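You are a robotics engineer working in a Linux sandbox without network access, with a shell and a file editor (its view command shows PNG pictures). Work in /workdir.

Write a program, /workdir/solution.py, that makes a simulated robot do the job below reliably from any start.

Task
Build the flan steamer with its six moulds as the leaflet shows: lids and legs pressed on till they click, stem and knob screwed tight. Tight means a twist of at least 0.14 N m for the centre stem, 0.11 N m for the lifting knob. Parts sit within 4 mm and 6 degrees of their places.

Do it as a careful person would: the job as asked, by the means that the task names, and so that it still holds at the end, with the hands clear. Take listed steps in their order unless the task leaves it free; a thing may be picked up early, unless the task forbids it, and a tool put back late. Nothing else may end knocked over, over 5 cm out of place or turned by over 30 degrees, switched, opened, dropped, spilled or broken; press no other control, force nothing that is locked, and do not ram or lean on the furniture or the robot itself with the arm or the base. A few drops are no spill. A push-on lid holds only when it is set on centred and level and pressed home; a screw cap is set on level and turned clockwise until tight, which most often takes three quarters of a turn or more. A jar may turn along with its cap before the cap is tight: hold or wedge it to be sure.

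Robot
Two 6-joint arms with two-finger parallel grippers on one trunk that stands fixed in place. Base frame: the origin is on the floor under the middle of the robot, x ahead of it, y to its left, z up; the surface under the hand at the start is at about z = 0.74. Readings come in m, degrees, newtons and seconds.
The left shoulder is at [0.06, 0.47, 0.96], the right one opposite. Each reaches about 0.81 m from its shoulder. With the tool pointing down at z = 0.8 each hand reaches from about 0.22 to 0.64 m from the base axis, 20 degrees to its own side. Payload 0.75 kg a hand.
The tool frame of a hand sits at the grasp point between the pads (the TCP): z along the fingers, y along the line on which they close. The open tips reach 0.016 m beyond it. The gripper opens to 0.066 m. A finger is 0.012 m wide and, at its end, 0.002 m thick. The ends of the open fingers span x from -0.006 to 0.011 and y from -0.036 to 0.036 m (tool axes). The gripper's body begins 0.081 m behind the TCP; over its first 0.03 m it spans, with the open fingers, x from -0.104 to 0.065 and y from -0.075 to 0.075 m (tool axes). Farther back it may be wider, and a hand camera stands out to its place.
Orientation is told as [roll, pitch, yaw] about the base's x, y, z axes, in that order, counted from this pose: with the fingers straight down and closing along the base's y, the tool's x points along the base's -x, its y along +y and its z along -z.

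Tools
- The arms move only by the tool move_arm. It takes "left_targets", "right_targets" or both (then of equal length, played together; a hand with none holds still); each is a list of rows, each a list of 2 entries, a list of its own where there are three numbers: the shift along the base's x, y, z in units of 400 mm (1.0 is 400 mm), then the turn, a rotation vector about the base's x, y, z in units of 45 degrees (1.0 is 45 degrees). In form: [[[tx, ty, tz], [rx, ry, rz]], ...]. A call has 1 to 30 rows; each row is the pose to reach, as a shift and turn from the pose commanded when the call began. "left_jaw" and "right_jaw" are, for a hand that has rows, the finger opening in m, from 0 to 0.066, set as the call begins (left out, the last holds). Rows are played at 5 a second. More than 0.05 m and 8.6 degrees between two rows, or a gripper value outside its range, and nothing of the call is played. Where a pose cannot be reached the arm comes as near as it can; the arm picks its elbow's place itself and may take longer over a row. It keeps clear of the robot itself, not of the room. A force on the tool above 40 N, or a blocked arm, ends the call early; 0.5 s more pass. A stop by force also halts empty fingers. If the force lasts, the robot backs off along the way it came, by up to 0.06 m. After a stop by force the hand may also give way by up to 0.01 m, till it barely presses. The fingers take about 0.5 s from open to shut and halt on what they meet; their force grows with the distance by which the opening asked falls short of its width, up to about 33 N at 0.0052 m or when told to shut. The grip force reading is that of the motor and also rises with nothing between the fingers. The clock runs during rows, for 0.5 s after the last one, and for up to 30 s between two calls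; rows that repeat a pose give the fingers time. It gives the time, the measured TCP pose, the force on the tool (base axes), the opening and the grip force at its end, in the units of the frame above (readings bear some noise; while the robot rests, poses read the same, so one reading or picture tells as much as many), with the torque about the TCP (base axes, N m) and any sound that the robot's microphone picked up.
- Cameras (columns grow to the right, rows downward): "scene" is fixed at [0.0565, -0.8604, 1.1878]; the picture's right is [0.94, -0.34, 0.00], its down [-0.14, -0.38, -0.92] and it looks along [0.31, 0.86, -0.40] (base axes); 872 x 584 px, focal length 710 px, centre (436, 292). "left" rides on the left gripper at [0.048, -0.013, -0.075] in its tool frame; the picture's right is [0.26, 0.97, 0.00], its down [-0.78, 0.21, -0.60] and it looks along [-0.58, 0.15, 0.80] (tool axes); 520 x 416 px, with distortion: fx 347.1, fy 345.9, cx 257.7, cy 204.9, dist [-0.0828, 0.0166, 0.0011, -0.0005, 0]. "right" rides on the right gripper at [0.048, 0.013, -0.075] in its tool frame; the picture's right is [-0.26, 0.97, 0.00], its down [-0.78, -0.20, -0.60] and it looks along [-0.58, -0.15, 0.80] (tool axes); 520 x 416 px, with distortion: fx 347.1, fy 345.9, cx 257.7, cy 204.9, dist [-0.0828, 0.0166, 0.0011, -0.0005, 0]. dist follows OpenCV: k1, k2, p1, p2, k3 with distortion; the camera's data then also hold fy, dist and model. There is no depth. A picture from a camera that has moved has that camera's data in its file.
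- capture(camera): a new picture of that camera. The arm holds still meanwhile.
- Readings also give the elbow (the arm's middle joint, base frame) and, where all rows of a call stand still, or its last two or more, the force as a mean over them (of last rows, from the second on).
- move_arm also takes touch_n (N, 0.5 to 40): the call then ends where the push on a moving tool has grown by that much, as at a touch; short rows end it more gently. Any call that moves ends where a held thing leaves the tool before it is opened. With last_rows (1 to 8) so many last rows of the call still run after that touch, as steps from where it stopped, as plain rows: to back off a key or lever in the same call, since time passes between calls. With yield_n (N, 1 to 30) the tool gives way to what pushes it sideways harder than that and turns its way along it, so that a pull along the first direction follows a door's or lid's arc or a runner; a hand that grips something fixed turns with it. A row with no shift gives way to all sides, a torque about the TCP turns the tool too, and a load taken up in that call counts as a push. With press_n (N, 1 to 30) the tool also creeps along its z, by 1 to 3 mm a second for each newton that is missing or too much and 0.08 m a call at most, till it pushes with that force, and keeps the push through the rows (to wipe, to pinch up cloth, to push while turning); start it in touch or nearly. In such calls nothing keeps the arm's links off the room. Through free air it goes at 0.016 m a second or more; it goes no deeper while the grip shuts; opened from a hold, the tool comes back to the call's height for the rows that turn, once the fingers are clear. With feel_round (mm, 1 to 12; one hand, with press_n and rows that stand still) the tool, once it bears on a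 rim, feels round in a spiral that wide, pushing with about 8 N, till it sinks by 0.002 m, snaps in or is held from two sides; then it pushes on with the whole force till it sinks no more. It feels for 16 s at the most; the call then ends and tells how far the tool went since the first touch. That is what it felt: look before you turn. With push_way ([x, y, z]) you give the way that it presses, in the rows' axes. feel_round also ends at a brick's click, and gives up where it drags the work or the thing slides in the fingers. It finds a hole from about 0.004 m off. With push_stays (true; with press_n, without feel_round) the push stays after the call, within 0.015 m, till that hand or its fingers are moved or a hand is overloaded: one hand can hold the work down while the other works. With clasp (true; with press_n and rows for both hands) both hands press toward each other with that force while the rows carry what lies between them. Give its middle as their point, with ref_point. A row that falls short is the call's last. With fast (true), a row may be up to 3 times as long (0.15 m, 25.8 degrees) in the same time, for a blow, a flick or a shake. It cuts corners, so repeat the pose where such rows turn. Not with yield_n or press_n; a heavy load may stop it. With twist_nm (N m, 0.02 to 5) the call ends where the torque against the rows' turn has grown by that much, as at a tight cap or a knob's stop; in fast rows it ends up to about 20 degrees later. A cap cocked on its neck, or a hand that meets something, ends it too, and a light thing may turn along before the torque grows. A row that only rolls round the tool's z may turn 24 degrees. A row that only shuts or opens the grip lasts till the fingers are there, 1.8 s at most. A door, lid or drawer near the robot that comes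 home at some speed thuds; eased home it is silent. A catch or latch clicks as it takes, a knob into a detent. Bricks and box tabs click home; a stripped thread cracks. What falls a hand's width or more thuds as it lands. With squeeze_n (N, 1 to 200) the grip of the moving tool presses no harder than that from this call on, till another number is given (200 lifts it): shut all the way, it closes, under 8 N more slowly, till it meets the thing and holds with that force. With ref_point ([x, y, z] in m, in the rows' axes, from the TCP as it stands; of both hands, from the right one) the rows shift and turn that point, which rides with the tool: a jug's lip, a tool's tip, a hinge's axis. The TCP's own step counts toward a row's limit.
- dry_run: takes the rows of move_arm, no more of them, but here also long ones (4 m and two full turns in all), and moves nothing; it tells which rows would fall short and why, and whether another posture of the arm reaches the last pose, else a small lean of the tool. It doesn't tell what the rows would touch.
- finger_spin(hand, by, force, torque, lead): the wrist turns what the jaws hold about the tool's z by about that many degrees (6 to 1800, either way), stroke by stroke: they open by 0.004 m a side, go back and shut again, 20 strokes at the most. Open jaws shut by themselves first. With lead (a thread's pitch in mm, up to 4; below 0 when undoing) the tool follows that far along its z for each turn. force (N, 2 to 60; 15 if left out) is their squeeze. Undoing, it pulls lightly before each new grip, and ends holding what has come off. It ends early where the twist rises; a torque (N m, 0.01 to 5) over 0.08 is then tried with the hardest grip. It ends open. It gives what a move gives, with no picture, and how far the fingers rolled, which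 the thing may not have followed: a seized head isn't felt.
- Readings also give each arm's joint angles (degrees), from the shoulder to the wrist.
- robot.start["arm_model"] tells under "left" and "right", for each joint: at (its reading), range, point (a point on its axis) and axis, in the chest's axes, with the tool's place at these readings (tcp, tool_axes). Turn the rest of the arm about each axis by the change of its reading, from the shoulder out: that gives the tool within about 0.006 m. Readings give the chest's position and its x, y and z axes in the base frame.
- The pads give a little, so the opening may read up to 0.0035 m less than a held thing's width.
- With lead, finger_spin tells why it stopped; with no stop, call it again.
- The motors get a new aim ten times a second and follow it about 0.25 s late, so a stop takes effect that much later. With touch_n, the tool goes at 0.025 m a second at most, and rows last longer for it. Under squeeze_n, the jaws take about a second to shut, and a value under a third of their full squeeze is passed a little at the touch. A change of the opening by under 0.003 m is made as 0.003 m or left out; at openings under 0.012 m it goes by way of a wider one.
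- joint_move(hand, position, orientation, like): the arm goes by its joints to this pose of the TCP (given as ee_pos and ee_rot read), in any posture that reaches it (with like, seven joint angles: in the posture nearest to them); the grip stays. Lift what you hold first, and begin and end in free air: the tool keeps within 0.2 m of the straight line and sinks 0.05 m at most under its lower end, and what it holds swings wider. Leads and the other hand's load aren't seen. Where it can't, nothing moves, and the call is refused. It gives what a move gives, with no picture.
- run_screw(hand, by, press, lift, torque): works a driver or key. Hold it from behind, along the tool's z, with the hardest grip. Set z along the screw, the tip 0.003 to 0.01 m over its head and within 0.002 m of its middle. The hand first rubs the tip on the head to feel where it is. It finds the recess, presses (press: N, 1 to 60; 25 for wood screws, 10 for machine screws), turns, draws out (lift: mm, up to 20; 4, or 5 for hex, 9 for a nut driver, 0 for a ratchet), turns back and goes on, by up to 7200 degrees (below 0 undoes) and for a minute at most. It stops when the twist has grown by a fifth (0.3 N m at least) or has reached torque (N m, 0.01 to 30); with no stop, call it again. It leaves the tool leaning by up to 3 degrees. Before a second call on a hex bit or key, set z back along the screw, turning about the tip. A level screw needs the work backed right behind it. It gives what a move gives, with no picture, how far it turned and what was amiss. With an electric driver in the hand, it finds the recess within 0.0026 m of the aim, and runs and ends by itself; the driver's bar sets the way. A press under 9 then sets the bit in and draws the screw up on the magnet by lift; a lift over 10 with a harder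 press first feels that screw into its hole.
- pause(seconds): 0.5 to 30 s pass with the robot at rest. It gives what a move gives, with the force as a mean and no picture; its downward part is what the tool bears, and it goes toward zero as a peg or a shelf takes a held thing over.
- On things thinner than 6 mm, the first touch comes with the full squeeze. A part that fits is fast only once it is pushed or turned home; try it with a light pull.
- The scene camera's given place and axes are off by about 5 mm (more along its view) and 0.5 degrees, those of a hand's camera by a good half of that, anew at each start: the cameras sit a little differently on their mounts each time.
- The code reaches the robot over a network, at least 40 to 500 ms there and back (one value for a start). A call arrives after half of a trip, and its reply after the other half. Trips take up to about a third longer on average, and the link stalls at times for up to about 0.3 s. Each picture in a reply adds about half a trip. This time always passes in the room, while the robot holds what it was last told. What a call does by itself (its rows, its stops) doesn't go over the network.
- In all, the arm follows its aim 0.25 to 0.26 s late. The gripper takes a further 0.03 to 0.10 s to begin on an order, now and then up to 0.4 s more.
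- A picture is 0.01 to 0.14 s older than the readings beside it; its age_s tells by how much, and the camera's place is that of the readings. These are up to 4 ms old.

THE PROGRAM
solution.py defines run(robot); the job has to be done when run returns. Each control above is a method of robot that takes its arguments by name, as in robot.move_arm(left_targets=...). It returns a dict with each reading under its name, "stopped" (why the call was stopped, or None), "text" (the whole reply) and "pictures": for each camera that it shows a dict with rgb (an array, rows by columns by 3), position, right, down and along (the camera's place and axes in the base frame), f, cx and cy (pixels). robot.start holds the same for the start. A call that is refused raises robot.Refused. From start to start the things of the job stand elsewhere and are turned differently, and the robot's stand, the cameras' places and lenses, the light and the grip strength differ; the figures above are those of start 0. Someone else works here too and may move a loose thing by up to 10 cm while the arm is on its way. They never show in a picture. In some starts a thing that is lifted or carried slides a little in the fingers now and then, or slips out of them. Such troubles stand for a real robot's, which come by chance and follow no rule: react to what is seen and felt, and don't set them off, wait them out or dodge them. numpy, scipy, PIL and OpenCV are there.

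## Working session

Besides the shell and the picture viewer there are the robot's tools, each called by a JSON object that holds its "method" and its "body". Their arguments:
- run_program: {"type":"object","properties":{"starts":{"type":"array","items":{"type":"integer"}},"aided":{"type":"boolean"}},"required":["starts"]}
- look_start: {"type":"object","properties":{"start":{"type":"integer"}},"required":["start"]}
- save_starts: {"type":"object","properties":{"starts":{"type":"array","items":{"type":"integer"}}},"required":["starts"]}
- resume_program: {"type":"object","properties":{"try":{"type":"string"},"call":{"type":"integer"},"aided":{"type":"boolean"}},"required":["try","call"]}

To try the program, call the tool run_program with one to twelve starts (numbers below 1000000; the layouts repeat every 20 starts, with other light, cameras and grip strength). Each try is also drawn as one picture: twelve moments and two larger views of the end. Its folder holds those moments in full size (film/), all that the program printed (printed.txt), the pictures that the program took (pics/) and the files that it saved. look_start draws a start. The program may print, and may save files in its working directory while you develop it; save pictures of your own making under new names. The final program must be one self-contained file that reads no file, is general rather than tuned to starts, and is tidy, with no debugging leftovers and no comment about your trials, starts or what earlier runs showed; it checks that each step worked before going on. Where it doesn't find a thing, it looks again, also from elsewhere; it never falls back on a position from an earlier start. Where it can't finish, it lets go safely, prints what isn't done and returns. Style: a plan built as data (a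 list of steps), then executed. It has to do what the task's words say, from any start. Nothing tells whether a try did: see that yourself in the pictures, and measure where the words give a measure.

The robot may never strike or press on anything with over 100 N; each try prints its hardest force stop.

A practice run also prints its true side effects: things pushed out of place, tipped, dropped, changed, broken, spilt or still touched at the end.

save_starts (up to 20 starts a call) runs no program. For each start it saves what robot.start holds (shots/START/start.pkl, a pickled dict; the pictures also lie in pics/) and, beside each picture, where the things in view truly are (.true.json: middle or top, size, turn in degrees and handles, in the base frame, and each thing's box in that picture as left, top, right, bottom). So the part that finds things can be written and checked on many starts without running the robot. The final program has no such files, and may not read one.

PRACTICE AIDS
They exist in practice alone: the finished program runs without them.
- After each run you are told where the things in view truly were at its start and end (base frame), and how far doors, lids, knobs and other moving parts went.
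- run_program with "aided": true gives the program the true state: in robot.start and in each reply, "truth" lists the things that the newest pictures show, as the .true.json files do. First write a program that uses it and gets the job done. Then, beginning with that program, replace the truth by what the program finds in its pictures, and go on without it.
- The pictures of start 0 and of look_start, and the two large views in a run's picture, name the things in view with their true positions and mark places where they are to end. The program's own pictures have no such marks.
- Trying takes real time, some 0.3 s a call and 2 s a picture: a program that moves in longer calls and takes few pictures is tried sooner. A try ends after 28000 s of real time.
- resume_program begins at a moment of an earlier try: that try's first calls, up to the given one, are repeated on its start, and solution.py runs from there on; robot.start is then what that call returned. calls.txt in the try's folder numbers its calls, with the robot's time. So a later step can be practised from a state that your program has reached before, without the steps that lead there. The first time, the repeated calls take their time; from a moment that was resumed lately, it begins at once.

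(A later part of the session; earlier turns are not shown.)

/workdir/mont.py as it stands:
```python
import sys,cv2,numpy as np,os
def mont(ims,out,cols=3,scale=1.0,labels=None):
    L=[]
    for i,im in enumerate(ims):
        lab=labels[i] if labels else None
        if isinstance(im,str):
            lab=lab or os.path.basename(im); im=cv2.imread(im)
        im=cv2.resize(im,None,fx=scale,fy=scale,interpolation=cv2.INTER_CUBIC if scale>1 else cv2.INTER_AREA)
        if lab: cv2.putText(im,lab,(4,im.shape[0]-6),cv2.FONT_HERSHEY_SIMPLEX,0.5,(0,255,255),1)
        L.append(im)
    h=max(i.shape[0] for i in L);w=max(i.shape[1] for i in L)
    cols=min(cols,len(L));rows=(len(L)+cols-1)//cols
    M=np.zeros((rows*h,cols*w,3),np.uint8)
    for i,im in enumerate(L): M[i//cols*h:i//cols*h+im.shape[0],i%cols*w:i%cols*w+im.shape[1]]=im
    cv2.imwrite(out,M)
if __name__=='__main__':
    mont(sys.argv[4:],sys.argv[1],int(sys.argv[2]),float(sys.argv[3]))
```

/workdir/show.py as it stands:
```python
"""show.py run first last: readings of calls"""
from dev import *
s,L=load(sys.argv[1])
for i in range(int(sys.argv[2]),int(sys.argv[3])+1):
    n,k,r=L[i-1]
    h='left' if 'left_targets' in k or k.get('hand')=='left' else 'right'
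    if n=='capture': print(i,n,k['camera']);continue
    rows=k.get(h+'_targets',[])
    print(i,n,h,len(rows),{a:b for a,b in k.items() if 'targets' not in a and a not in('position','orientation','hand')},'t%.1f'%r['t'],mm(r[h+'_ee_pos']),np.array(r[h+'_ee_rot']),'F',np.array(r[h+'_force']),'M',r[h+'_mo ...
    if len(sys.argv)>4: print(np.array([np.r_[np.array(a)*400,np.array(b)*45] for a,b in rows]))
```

{"method": "run_program", "body": {"starts": [17,14,4,9], "aided": true}}

```text
start 17: the program ran to its end; ended at 524 s after 318 calls; force stops 0; side effects: none; picture: runs/028_start17/film.png
truly, at the start (base frame, m): steamer base middle [0.508, 0.052, 0.753], turned -101.0 degrees; pudding mould middle [0.699, 0.422, 0.761], turned -97.0 degrees; pudding mould middle [0.697, 0.339, 0.761], turned 0.0 degrees; pudding mould middle [0.588, 0.256, 0.765], turned 15.0 degrees; pudding mould middle [0.325, 0.524, 0.761], turned -105.0 degrees; pudding mould middle [0.456, 0.343, 0.765], turned -89.0 degrees; pudding mould middle [0.457, 0.253, 0.765], turned -89.0 degrees; steamer shelf middle [0.54, -0.155, 0.756], turned -90.0 degrees; mould lid middle [0.341, 0.387, 0.755], turned -98.0 degrees; mould lid middle [0.487, 0.433, 0.755], turned 120.0 degrees; mould lid middle [0.355, 0.25, 0.755], turned -89.0 degrees; mould lid middle [0.389, -0.118, 0.755], turned 75.0 degrees; mould lid middle [0.389, -0.208, 0.755], turned -178.0 degrees; mould lid middle [0.373, -0.297, 0.755], turned -90.0 degrees; shelf leg middle [0.595, -0.273, 0.782], turned -90.0 degrees; shelf leg middle [0.56, -0.317, 0.782], turned -90.0 degrees
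truly, at the end (base frame, m): steamer base middle [0.349, 0.027, 0.753], turned -86.0 degrees; pudding mould middle [0.699, 0.422, 0.761], turned -97.0 degrees; pudding mould middle [0.697, 0.339, 0.761], turned 0.0 degrees; pudding mould middle [0.588, 0.256, 0.765], turned 15.0 degrees; pudding mould middle [0.379, -0.016, 0.774], turned -161.0 degrees; pudding mould middle [0.457, 0.253, 0.765], turned -89.0 degrees; steamer shelf middle [0.54, -0.155, 0.756], turned -90.0 degrees; mould lid middle [0.46, 0.345, 0.755], turned -95.0 degrees; mould lid middle [0.343, 0.238, 0.755], turned -91.0 degrees; mould lid middle [0.389, -0.118, 0.755], turned 75.0 degrees; mould lid middle [0.389, -0.208, 0.755], turned -178.0 degrees; mould lid middle [0.409, -0.293, 0.755], turned 0.0 degrees; shelf leg middle [0.595, -0.273, 0.782], turned -90.0 degrees; shelf leg middle [0.56, -0.317, 0.782], turned -90.0 degrees; shelf leg middle [0.525, -0.273, 0.782], turned -90.0 degrees; centre stem middle [0.475, -0.317, 0.822], turned -90.0 degrees
set_up base: a base is not where it was
The steamer is built.

start 14: the program ran to its end; ended at 707 s after 451 calls; force stops 0; side effects: none; picture: runs/028_start14/film.png
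truly, at the start (base frame, m): steamer base middle [0.481, -0.033, 0.753], turned -71.0 degrees; pudding mould middle [0.64, 0.376, 0.761], turned 129.0 degrees; pudding mould middle [0.711, 0.244, 0.761], turned -165.0 degrees; pudding mould middle [0.517, 0.163, 0.765], turned -87.0 degrees; pudding mould middle [0.394, 0.416, 0.761], turned 112.0 degrees; pudding mould middle [0.445, 0.331, 0.765], turned 164.0 degrees; pudding mould middle [0.417, 0.158, 0.765], turned -87.0 degrees; steamer shelf middle [0.489, -0.255, 0.756], turned -90.0 degrees; mould lid middle [0.306, 0.335, 0.755], turned -87.0 degrees; mould lid middle [0.371, 0.236, 0.755], turned -91.0 degrees; mould lid middle [0.315, 0.151, 0.755], turned -87.0 degrees; mould lid middle [0.325, -0.223, 0.755], turned 95.0 degrees; mould lid middle [0.323, -0.305, 0.755], turned -90.0 degrees; mould lid middle [0.349, -0.507, 0.751], turned -120.0 degrees; shelf leg middle [0.545, -0.373, 0.782], turned -90.0 degrees; shelf leg middle [0.51, -0.417, 0.782], turned -90.0 degrees
truly, at the end (base frame, m): steamer base middle [0.299, -0.018, 0.753], turned -91.0 degrees; pudding mould middle [0.64, 0.376, 0.761], turned 129.0 degrees; pudding mould middle [0.711, 0.244, 0.761], turned -165.0 degrees; pudding mould middle [0.517, 0.163, 0.765], turned -87.0 degrees; pudding mould middle [0.325, -0.063, 0.774], turned 41.0 degrees; pudding mould middle [0.248, -0.017, 0.774], turned 142.0 degrees; pudding mould middle [0.417, 0.158, 0.765], turned -87.0 degrees; steamer shelf middle [0.49, -0.255, 0.756], turned -90.0 degrees; mould lid middle [0.448, 0.328, 0.755], turned -85.0 degrees; mould lid middle [0.371, 0.236, 0.755], turned -91.0 degrees; mould lid middle [0.315, 0.151, 0.755], turned -87.0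 degrees; mould lid middle [0.325, -0.223, 0.755], turned 95.0 degrees; mould lid middle [0.351, -0.304, 0.755], turned -105.0 degrees; mould lid middle [0.437, -0.102, 0.751], turned -59.0 degrees; shelf leg middle [0.545, -0.373, 0.782], turned -90.0 degrees; shelf leg middle [0.51, -0.417, 0.782], turned -90.0 degrees
set_up base: a part slipped out
trial lid: a lid is not between the fingers
trial lid: a lid is not where it was
The steamer is built.

start 4: the program ran to its end; ended at 463 s after 280 calls; force stops 0; side effects: none; picture: runs/028_start4/film.png
truly, at the start (base frame, m): steamer base middle [0.492, 0.008, 0.753], turned -90.0 degrees; pudding mould middle [0.753, 0.375, 0.761], turned -146.0 degrees; pudding mould middle [0.575, 0.295, 0.765], turned -90.0 degrees; pudding mould middle [0.592, 0.198, 0.765], turned -180.0 degrees; pudding mould middle [0.499, 0.376, 0.765], turned 93.0 degrees; pudding mould middle [0.364, 0.377, 0.765], turned 178.0 degrees; pudding mould middle [0.472, 0.186, 0.765], turned 110.0 degrees; steamer shelf middle [0.539, -0.205, 0.756], turned -90.0 degrees; mould lid middle [0.342, 0.473, 0.751], turned -62.0 degrees; mould lid middle [0.429, 0.291, 0.755], turned 75.0 degrees; mould lid middle [0.373, 0.203, 0.755], turned -90.0 degrees; mould lid middle [0.373, -0.163, 0.755], turned -90.0 degrees; mould lid middle [0.373, -0.255, 0.755], turned -90.0 degrees; mould lid middle [0.405, -0.356, 0.755], turned -142.0 degrees; shelf leg middle [0.595, -0.323, 0.782], turned -90.0 degrees; shelf leg middle [0.56, -0.367, 0.782], turned -90.0 degrees
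truly, at the end (base frame, m): steamer base middle [0.359, -0.01, 0.753], turned -91.0 degrees; pudding mould middle [0.753, 0.375, 0.761], turned -146.0 degrees; pudding mould middle [0.575, 0.295, 0.765], turned -90.0 degrees; pudding mould middle [0.592, 0.198, 0.765], turned -180.0 degrees; pudding mould middle [0.308, -0.01, 0.774], turned 27.0 degrees; pudding mould middle [0.385, -0.055, 0.774], turned 132.0 degrees; pudding mould middle [0.472, 0.186, 0.765], turned 110.0 degrees; steamer shelf middle [0.539, -0.205, 0.756], turned -90.0 degrees; mould lid middle [0.468, 0.401, 0.755], turned -79.0 degrees; mould lid middle [0.429, 0.291, 0.755], turned 75.0 degrees; mould lid middle [0.373, 0.203, 0.755], turned -90.0 degrees; mould lid middle [0.373, -0.163, 0.755], turned -90.0 degrees; mould lid middle [0.376, -0.25, 0.755], turned -90.0 degrees; mould lid middle [0.448, -0.301, 0.755], turned 158.0 degrees; shelf leg middle [0.595, -0.323, 0.782], turned -90.0 degrees; shelf leg middle [0.56, -0.367, 0.782], turned -90.0 degrees
The steamer is built.

start 9: the program ran to its end; ended at 391 s after 237 calls; force stops 0; side effects: none; picture: runs/028_start9/film.png
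truly, at the start (base frame, m): steamer base middle [0.45, -0.028, 0.753], turned -114.0 degrees; pudding mould middle [0.53, 0.358, 0.765], turned -172.0 degrees; pudding mould middle [0.712, 0.222, 0.761], turned -180.0 degrees; pudding mould middle [0.532, 0.252, 0.765], turned -94.0 degrees; pudding mould middle [0.316, 0.42, 0.761], turned 104.0 degrees; pudding mould middle [0.453, 0.222, 0.765], turned 87.0 degrees; pudding mould middle [0.457, 0.124, 0.765], turned -65.0 degrees; steamer shelf middle [0.489, -0.255, 0.756], turned -90.0 degrees; mould lid middle [0.418, 0.321, 0.755], turned 11.0 degrees; mould lid middle [0.312, 0.242, 0.755], turned -90.0 degrees; mould lid middle [0.312, 0.15, 0.755], turned -90.0 degrees; mould lid middle [0.323, -0.213, 0.755], turned -90.0 degrees; mould lid middle [0.291, -0.484, 0.751], turned -88.0 degrees; mould lid middle [0.317, -0.299, 0.755], turned -154.0 degrees; shelf leg middle [0.545, -0.373, 0.782], turned -90.0 degrees; shelf leg middle [0.51, -0.417, 0.782], turned -90.0 degrees
truly, at the end (base frame, m): steamer base middle [0.304, -0.018, 0.753], turned -91.0 degrees; pudding mould middle [0.712, 0.222, 0.761], turned -180.0 degrees; pudding mould middle [0.532, 0.252, 0.765], turned -94.0 degrees; pudding mould middle [0.329, -0.062, 0.774], turned 30.0 degrees; pudding mould middle [0.252, -0.017, 0.774], turned 70.0 degrees; pudding mould middle [0.457, 0.124, 0.765], turned -65.0 degrees; steamer shelf middle [0.49, -0.255, 0.756], turned -90.0 degrees; mould lid middle [0.418, 0.321, 0.755], turned 11.0 degrees; mould lid middle [0.312, 0.242, 0.755], turned -90.0 degrees; mould lid middle [0.312, 0.15, 0.755], turned -90.0 degrees; mould lid middle [0.323, -0.213, 0.755], turned -90.0 degrees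; mould lid middle [0.446, -0.099, 0.751], turned -42.0 degrees; mould lid middle [0.357, -0.338, 0.755], turned -155.0 degrees; shelf leg middle [0.545, -0.373, 0.782], turned -90.0 degrees; shelf leg middle [0.51, -0.417, 0.782], turned -90.0 degrees; shelf leg middle [0.475, -0.373, 0.782], turned -90.0 degrees
The steamer is built.
```

```bash
cd /workdir; for s in 17 14 4 9; do echo "== $s"; cat runs/028_start$s/res.txt | tr -s ' ' | sed 's/\[ /[/g'; done; grep -B12 -A8 "slipped out" runs/028_start14/log.txt | cut -c1-220
```

```text
== 17
l (0, 0) stir 0 from [-0.5 -0.2 8.4] to [0.6 -0.5 1.1] seen [0. -0.2 1. ] tilt [0. 0.] push 4 moved [-0. 0.]
l (0, 0) stir 2 from [0.1 -0.3 9.8] to [-0.1 0.1 1.6] seen [-0.4 -0.3 1.7] tilt [-0.1 2.4] push 5 moved [0. 0.]
l (1.5, 0) stir 0 from [1.3 0.5 9.6] to [-0. -1. 5.6] seen [-0.8 -0.7 5.6] tilt [0. -0.] push 10 moved [-0. 0.]
l (1.5, 0) stir 2 from [1.1 -0.3 9.3] to [1. -1. 5.4] seen [0.2 -0.7 5.4] tilt [0. -0.1] push 8 moved [-0. -0.]
l (-1.5, 0) stir 0 from [-0.2 0.2 9.1] to [-0.9 -0.6 1.3] seen [-1.5 -0.4 1.3] tilt [-0.1 -0.1] push 3 moved [0. 0.]
l (-1.5, 0) stir 2 from [-1.4 0.4 10.2] to [-0.6 -0.8 1.8] seen [-1.1 -0.1 2.1] tilt [0.1 2.6] push 5 moved [0. -0.]
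r (0, 1.5) stir 0 from [0. 1.6 8.3] to [-0.5 1.4 5. ] seen [0.1 1.7 4.9] tilt [-0. -0.] push 8 moved [-0.1 0. ]
r (0, 1.5) stir 2 from [0.1 1.7 7.6] to [-0.3 0.5 1.4] seen [-0.7 0.7 1.4] tilt [-0. -0.] push 7 moved [0.1 0. ]
r (0, -1.5) stir 0 from [0.3 -1.4 8.6] to [-1.5 -1. 5.2] seen [-1.3 -0.7 5.3] tilt [-0. -0.1] push 8 moved [0. -0.]
r (0, -1.5) stir 2 from [0. -0.9 9.3] to [0. -2.2 1.7] seen [0.1 -1.4 1.9] tilt [0. -0.1] push 7 moved [0. 0.]
r (2.8, 0) stir 0 from [2.8 -0.1 8.3] to [2. 0.1 5.6] seen [0.4 0.2 5.7] tilt [0. -5.2] push 16 moved [-0. 0.]
l (2.8, 0) stir 2 from [2.3 -0.5 10.1] to [3.7 0.2 2.3] seen [1.4 0.2 2.4] tilt [-0.1 -3.1] push 7 moved [0. -0.]
l (-2.8, 0) stir 0 from [-2.8 -0.3 9. ] to [-4.2 0.1 5.6] seen [-3.7 -0.6 6. ] tilt [0.1 3.4] push 7 moved [0.1 0.6]
l (-2.8, 0) stir 2 from [-2.9 0.2 8.3] to [-3.5 0.1 5.1] seen [-1.9 0.4 5.4] tilt [0.4 7.3] push 8 moved [-0. -0.]
== 14
r (0, 0) stir 0 from [0.2 -0.7 9.8] to [-0.2 -0. 1.9] seen [-0.4 0.5 2. ] tilt [-0. 1.5] push 4 moved [0. 0.]
r (0, 0) stir 2 from [0.3 0.1 9. ] to [1.5 1.1 1.4] seen [0.6 1. 1.5] tilt [-0. -0.1] push 6 moved [-0. 0.]
r (1.5, 0) stir 0 from [1.5 -0. 9.8] to [-0. 1. 4.9] seen [-0.4 1.4 4.7] tilt [-0. -0.1] push 7 moved [-0. 0.]
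r (1.5, 0) stir 2 from [1.5 0.5 8.9] to [1.8 -0.7 2. ] seen [0.3 -0.3 2. ] tilt [0.1 -2.1] push 6 moved [0. 0.]
r (-1.5, 0) stir 0 from [-1.2 0.1 9.6] to [-3.7 -0.3 4.2] seen [-2.8 -0.4 4.3] tilt [-0. 4.2] push 8 moved [0. 0.]
r (-1.5, 0) stir 2 from [-1.6 -0.5 9. ] to [-1.6 0.8 2.1] seen [-1.2 0.9 2.1] tilt [-0.2 2.4] push 6 moved [-0. 0.]
r (0, 1.5) stir 0 from [-0.6 1.4 8.4] to [-2.1 1.3 4.5] seen [-1.5 1.2 4.7] tilt [-0.3 2.4] push 8 moved [-0. 0.]
r (0, 1.5) stir 2 from [-0. 1.2 9.6] to [0.8 1.4 1.6] seen [0.2 1.8 2.1] tilt [-0.2 0.1] push 6 moved [-0. 0.]
r (0, -1.5) stir 0 from [0.2 -1.4 8.5] to [-0.9 -0.7 3.6] seen [-0.2 0.1 4.2] tilt [-0.1 4.5] push 6 moved [-0. 0.]
r (0, -1.5) stir 2 from [-0.2 -1.2 9.5] to [0.3 -2.7 2.4] seen [0.6 -1.3 3.5] tilt [0.5 2.2] push 6 moved [0. -0.]
r (2.8, 0) stir 0 from [2.4 -0.2 9.9] to [2.1 -0.1 2.4] seen [1.6 0.6 2.6] tilt [0.1 -0. ] push 8 moved [0. -0.]
r (2.8, 0) stir 2 from [2.7 0.2 9.5] to [3.7 -0.9 2.3] seen [1.8 -0.3 2.5] tilt [0.1 -3.3] push 6 moved [0. -0.]
r (-2.8, 0) stir 0 from [-3.3 -0.1 8.6] to [-4.1 -0.1 5.4] seen [-3.3 0.3 5.7] tilt [-0. 3.] push 8 moved [-0. -0.]
r (-2.8, 0) stir 2 from [-3.3 0.4 9. ] to [-2.6 0.4 2.8] seen [-1.4 0.1 3.3] tilt [0.1 5.3] push 6 moved [-0. 0.]
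== 4
l (0, 0) stir 0 from [0.2 0.1 9.9] to [-0.7 0.4 0.9] seen [0.3 -0.2 1.1] tilt [-0. -0.1] push 4 moved [-0.2 -0.2]
l (0, 0) stir 2 from [-0.6 -0.4 9.3] to [1.4 0.2 1.2] seen [1.9 -0.3 1.4] tilt [0. -0.] push 3 moved [0.3 -0. ]
l (1.5, 0) stir 0 from [1.9 0.3 7.6] to [0.4 0.6 1.5] seen [1.4 -0.2 1.5] tilt [0. -0.1] push 3 moved [-0.2 -0. ]
l (1.5, 0) stir 2 from [-0.7 -0.3 12. ] to [2. -0.7 0.6] seen [0.9 0.3 1. ] tilt [-0. -0.1] push 4 moved [2. -1.3]
l (-1.5, 0) stir 0 from [-1.4 -0.5 8.6] to [-2.8 0.9 4.5] seen [-1.1 0.3 4.7] tilt [0. 0.1] push 8 moved [-0.5 0.1]
l (-1.5, 0) stir 2 from [-1.6 -0.7 8.8] to [-0.7 1. 0.7] seen [-0.2 0.7 1. ] tilt [-0. 0.] push 5 moved [0.2 -0.2]
l (0, 1.5) stir 0 from [0.1 1.4 9.6] to [-0.4 1. 1. ] seen [0.5 0.7 1. ] tilt [-0. 0.1] push 4 moved [0. -0.1]
l (0, 1.5) stir 2 from [0.3 1.7 8.9] to [-0.8 0.4 0.9] seen [-1.1 0.4 1. ] tilt [-0. 0.1] push 4 moved [1.4 -0.5]
l (0, -1.5) stir 0 from [-0.6 -1.2 10.1] to [-1.9 -1.4 5.3] seen [-0.6 -1.9 5.5] tilt [0. 0.1] push 9 moved [-0.2 -0.1]
l (0, -1.5) stir 2 from [0.5 -1.7 8.6] to [-1.5 -1.5 4.9] seen [-0.4 -2.1 5.1] tilt [0.1 0.1] push 8 moved [-0.1 -0.2]
l (2.8, 0) stir 0 from [1.9 -0.5 9.1] to [1.6 0.1 5.7] seen [2.7 -0.6 5.7] tilt [0. 0.] push 9 moved [-0.1 0.1]
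l (2.8, 0) stir 2 from [2.7 -0.6 8.9] to [1.9 1. 1.7] seen [1.3 0.5 1.8] tilt [0.1 -3.2] push 5 moved [0.8 -0. ]
r (-2.8, 0) stir 0 from [-2.4 -0.1 8.2] to [-3.4 0.1 4.6] seen [-2.5 -0.7 4.4] tilt [-0.1 3.1] push 11 moved [0.2 0.1]
r (-2.8, 0) stir 2 from [-2.5 -0.1 8.3] to [-3.9 0.4 4.3] seen [-2.8 0.1 4.3] tilt [-0.1 4.5] push 7 moved [-0.1 -0.2]
== 9
r (0, 0) stir 0 from [0.1 0.7 9.9] to [-0.2 -0.7 0.9] seen [0.3 -0.5 0.9] tilt [-0. -0.] push 7 moved [-0.3 0.3]
r (0, 0) stir 2 from [0.3 0.3 8.9] to [0.8 -0.1 1.1] seen [0.3 0.2 1.1] tilt [-0. -0.] push 6 moved [0.5 0.3]
r (1.5, 0) stir 0 from [1.2 -0.3 9.1] to [1. -0.4 1.3] seen [1.3 -0.2 1.1] tilt [-0. -0.] push 6 moved [-0.2 0.1]
r (1.5, 0) stir 2 from [1.3 0.4 8.9] to [1.8 -0.2 1.1] seen [1.5 0.1 1.3] tilt [-0.1 -0.1] push 4 moved [0.1 0. ]
r (-1.5, 0) stir 0 from [-2.2 -0. 8.6] to [-2.5 -0.5 5.6] seen [-2.3 -0.2 5.6] tilt [0. 0.1] push 9 moved [-0.1 0.1]
r (-1.5, 0) stir 2 from [-1.7 0. 9.1] to [-0.7 -1.6 1.1] seen [-0.8 -1. 1.2] tilt [0. 0.1] push 7 moved [0.1 0.2]
r (0, 1.5) stir 0 from [0. 1.5 8. ] to [-0.8 0.7 5.7] seen [-0.5 1.2 5.7] tilt [0. 0.] push 11 moved [-0.2 -0.1]
r (0, 1.5) stir 2 from [0.1 0.9 9.7] to [-0.8 0.2 5.5] seen [-0.6 0.7 5.6] tilt [-0.1 -0. ] push 10 moved [-0.1 -0.3]
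r (0, -1.5) stir 0 from [0.3 -1.8 8.9] to [-0.4 0.1 1.3] seen [-0.2 0.2 1.1] tilt [-0. 0.] push 5 moved [-0. 0.2]
r (0, -1.5) stir 2 from [0.2 -0.9 9.1] to [0.6 -1.8 0.9] seen [0.2 -1.1 1.2] tilt [-0. -0.] push 5 moved [0.5 -0.3]
r (2.8, 0) stir 0 from [3.1 0.1 8.4] to [0.9 -0.8 5.4] seen [0.9 -0.2 5.6] tilt [-0. -0.1] push 11 moved [-0.2 -0.1]
r (2.8, 0) stir 2 from [2.2 0.3 8.1] to [3.4 -0. 2.3] seen [0.8 0.1 2.6] tilt [-0.1 -4.1] push 6 moved [1.6 0.1]
r (-2.8, 0) stir 0 from [-2.7 -0. 9.3] to [-4.3 0.8 5.5] seen [-4. 1. 5.7] tilt [-0.1 0.1] push 12 moved [-0.4 0.3]
r (-2.8, 0) stir 2 from [-2.9 0.3 9.1] to [-2.1 -1.1 2.1] seen [-1.2 -0.4 2.3] tilt [-0.1 3.3] push 6 moved [0.4 -0.1]
    mould [449 329] [420 157] [519 162] [712 241] [399 414] [643 372]
    stem [ 425 -417]
    knob [ 403 -355]
    leg [ 475 -373] [ 545 -374] [ 510 -417]
    lost [] leaflet [ 642. -133.] 4 0.21
  38   63s ===== set_up base cpu 98
  38   63s take base right [483.7 -32.9 740. ] yaw 49 lean 8
  41   99s    sight base 1 s3.0 0.83 [484.6 -32.  739.9]
  43  102s    sight base 1 s0.7 0.80 [484.9 -32.  739.9]
  44  103s   settled [-0.1  0.3 -1.2] q [47 63 41 -2 68 -7]
  45  104s   closed 4.9
  #49 move_arm STOP stopped in row 5 (right hand): the held thing left the tool; the commanded pose is now the measured one stopped in row 5 (right hand): the held thing left the tool; the commanded pose is now the measu
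set_up base: a part slipped out
  52  123s SEARCH base [435.7 -66.  773.1]
  55  127s take base right [432.3 -69.6 740. ] yaw 61 lean 0
  58  131s    sight base 1 s3.0 0.87 [432.8 -69.  739.9]
  60  134s    sight base 1 s0.7 0.79 [433.  -68.8 740. ]
  61  135s   settled [-0.2  0.3 -0.5] q [ 48  54  60  -2  68 -18]
  62  137s   closed 4.9
  64  141s  set_down [304. -16. 740.]
  66  145s    sight base 1 s0.1 0.76 [ 3.9  0.2 32.4]
```

```bash
cd /workdir; grep -B9 -A14 "not between" runs/028_start14/log.txt | cut -c1-110; grep -B4 -A8 "not where" runs/028_start17/log.txt | cut -c1-110; python show.py runs/028_start14 45 50 | cut -c1-150
```

```text
 246  401s    sight lid 1 s0.1 0.33 [ 3.4 -0.1 29.2]
 246  401s    sight lid 1 s3.0 0.70 [ 1.9  0.1 29. ]
 246  401s    sight mould 3 s2.0 0.80 [-51.9   0.5  12.6]
 247  404s  set_down [ 438. -102.  740.]
 249  407s    sight lid 1 s0.1 0.73 [ 1.8  0.  29. ]
 254  413s    sight lid 1 s3.0 0.86 [ 439.  -102.3  739.9]
 254  413s take lid right [ 323.6 -304.6  744.1] yaw 30 lean -0
 256  417s    sight lid 1 s3.0 0.84 [ 323.2 -305.4  744. ]
 258  420s    sight lid 1 s0.7 0.02 [ 323.2 -305.4  744. ]
trial lid: a lid is not between the fingers
 260  423s take lid right [ 323.2 -305.4  744. ] yaw 30 lean 0
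 263  426s    sight lid 1 s3.0 0.04 [ 323.2 -305.4  744. ]
trial lid: a lid is not where it was
 265  429s SEARCH lid [ 323.2 -305.4  744. ]
 268  432s take lid right [ 333.8 -363.7  744. ] yaw 45 lean 0
 271  436s    sight lid 1 s3.0 0.80 [ 334.2 -364.1  743.8]
 273  439s    sight lid 1 s0.7 0.84 [ 334.3 -364.2  743.9]
 273  439s   settled [-0.3 -0.2  0.5] q [ 22  17 132  -3  32 -28]
 274  440s   closed 15.9
 278  447s    sight lid 1 s0.1 0.66 [ 2.6  0.2 29.8]
 278  447s    sight mould 3 s2.0 0.78 [-52.    0.4  12.6]
 280  449s    sight lid 1 s0.1 0.66 [ 2.6  0.2 29.8]
 280  449s    sight mould 3 s2.0 0.78 [-52.    0.6  12.3]
 283  453s   settled [-0.6  0.3  0.8] q [58 37 80 -2 64  8]
    lost [] leaflet [728. -36.] 15 0.21
  38   64s ===== set_up base cpu 99
  39   96s take base left [510.   50.5 740. ] yaw -56 lean 12
  42  102s    sight base 1 s3.0 0.29 [510.   50.5 740. ]
set_up base: a base is not where it was
  44  106s SEARCH base [510.   50.5 740. ]
  47  109s take base left [588.1  86.  740. ] yaw -40 lean 20
  50  114s    sight base 1 s3.0 0.88 [588.4  85.8 740. ]
  52  117s    sight base 1 s0.7 0.85 [588.6  85.4 740. ]
  53  118s   settled [0.1 0.3 0.2] q [-36  64  42  -1  56   2]
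  54  120s   closed 5.0
  59  139s  set_down [354.  26. 740.]
  61  142s    sight base 1 s0.1 0.26 [10.9  0.  33. ]
45 move_arm right 2 {'right_jaw': 0.0} t104.3 [482.5 -29.7 771.4] [-2.7 -7.  54.9] F [-0.7  0.1  0.1] M [0.16, -0.12, -0.03] w4.9 q [47 63 41 -2 68 -7
46 move_arm right 28 {} t110.5 [468.4 -47.1 771.4] [-2.7 -7.8 55. ] F [ 9.6 10.5 -0.1] M [-0.17, 0.17, -0.01] w4.9 q [46 56 56 -2 60 -8]
47 move_arm right 14 {} t114.0 [451.7 -66.1 771.3] [-2.7 -8.  55.6] F [4.6 6.2 0.2] M [0.11, -0.1, -0.04] w4.9 q [46 50 68 -2 54 -8]
48 move_arm right 13 {} t117.3 [431.7 -66.3 771.6] [-2.8 -8.1 55.3] F [6.4 5.3 0. ] M [-0.01, -0.08, -0.03] w4.9 q [48 47 73 -2 52 -6]
49 move_arm right 5 {} t119.1 [433.3 -63.4 805. ] [-3.1 -9.  55.3] F [1.2 0.2 0.7] M [-0.04, 0.09, -0.01] w0.0 q [48 44 72 -2 54 -6]
50 joint_move right 0 {} t119.9 [433.2 -63.6 805. ] [-3.1 -8.9 55.3] F [ 2.4  3.7 -1.3] M [-0.13, 0.16, -0.05] w0.0 q [48 44 72 -2 54 -6]
```

```bash
cd /workdir; for r in runs/027_start{0,2,3,4,6,12,14,16,17,18} runs/028_start{4,9,17}; do echo -n "${r#runs/} "; awk '/take base/{t=$5" "$(NF-1)" "$NF} /closed/{c=$1} /set_down/&&!d{d=1; printf "%s drags %d ",t,$1-c-1} d&&/sight base 1 s(0.1|3.0)/&&n<2{n++; $1=$2=$3=$4=$5=""; printf "%s",$0} /===== put_on|===== one/{exit}' $r/log.txt; echo; done | tr -s ' '; python mont.py tmp/a.png 3 0.9 runs/028_start14/v0043.jpg runs/028_start17/v0052.jpg runs/028_start17/v0061.jpg; ls runs/028_start14/film
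```

```text
027_start0 right lean 0 drags 1 s0.1 0.81 [ 3.3 0.1 32.8] s3.0 0.86 [302.3 -15.6 740.1]
027_start2 right lean 8 drags 2 s0.1 0.72 [ 5.6 0.1 32.2] s3.0 0.84 [361.9 -41.5 740. ]
027_start3 right lean -0 drags 1 s0.1 0.72 [ 2.9 0.2 31.7] s3.0 0.91 [361.9 -72.5 740. ]
027_start4 left lean 16 drags 3 s0.1 0.74 [ 9.9 0.6 34.4] s3.0 0.87 [365.9 -19.6 739.9]
027_start6 right lean 25 drags 4 s0.1 0.74 [11.7 0.2 30.2] s3.0 0.78 [361.8 -16.3 739.9]
027_start12 right lean 0 drags 0 s0.1 0.79 [ 3.3 0.2 33.2] s3.0 0.90 [301.7 -43.9 740.2]
027_start14 right lean 8 drags 3 s0.1 0.19 [ 5.6 0. 32.9] s3.0 0.33 [ 5.6 0. 32.9]
027_start16 right lean 20 drags 3 s0.1 0.21 [11.7 -0. 34. ] s3.0 0.79 [14.1 0.1 40.1]
027_start17 left lean 12 drags 2 s0.1 0.77 [ 6.9 -0.2 32.9] s3.0 0.89 [356.9 26. 739.9]
027_start18 left lean 20 drags 3 s0.1 0.78 [10.9 -0.2 33.6] s3.0 0.91 [406.8 42.9 740.5]
028_start4 left lean 16 drags 3 s0.1 0.74 [10. 0.3 33.7] s3.0 0.85 [363.2 -18.7 739.8]
028_start9 right lean 4 drags 2 s0.1 0.68 [ 3.8 0.2 33.3] s3.0 0.84 [303.1 -16.2 739.9]
028_start17 left lean 20 drags 4 s0.1 0.26 [10.9 0. 33. ] s3.0 0.33 [10.9 0. 33. ]
00_0s.png
01_26s.png
02_54s.png
03_117s.png
04_150s.png
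05_189s.png
06_237s.png
07_296s.png
08_370s.png
09_479s.png
10_595s.png
11_707s.png
```

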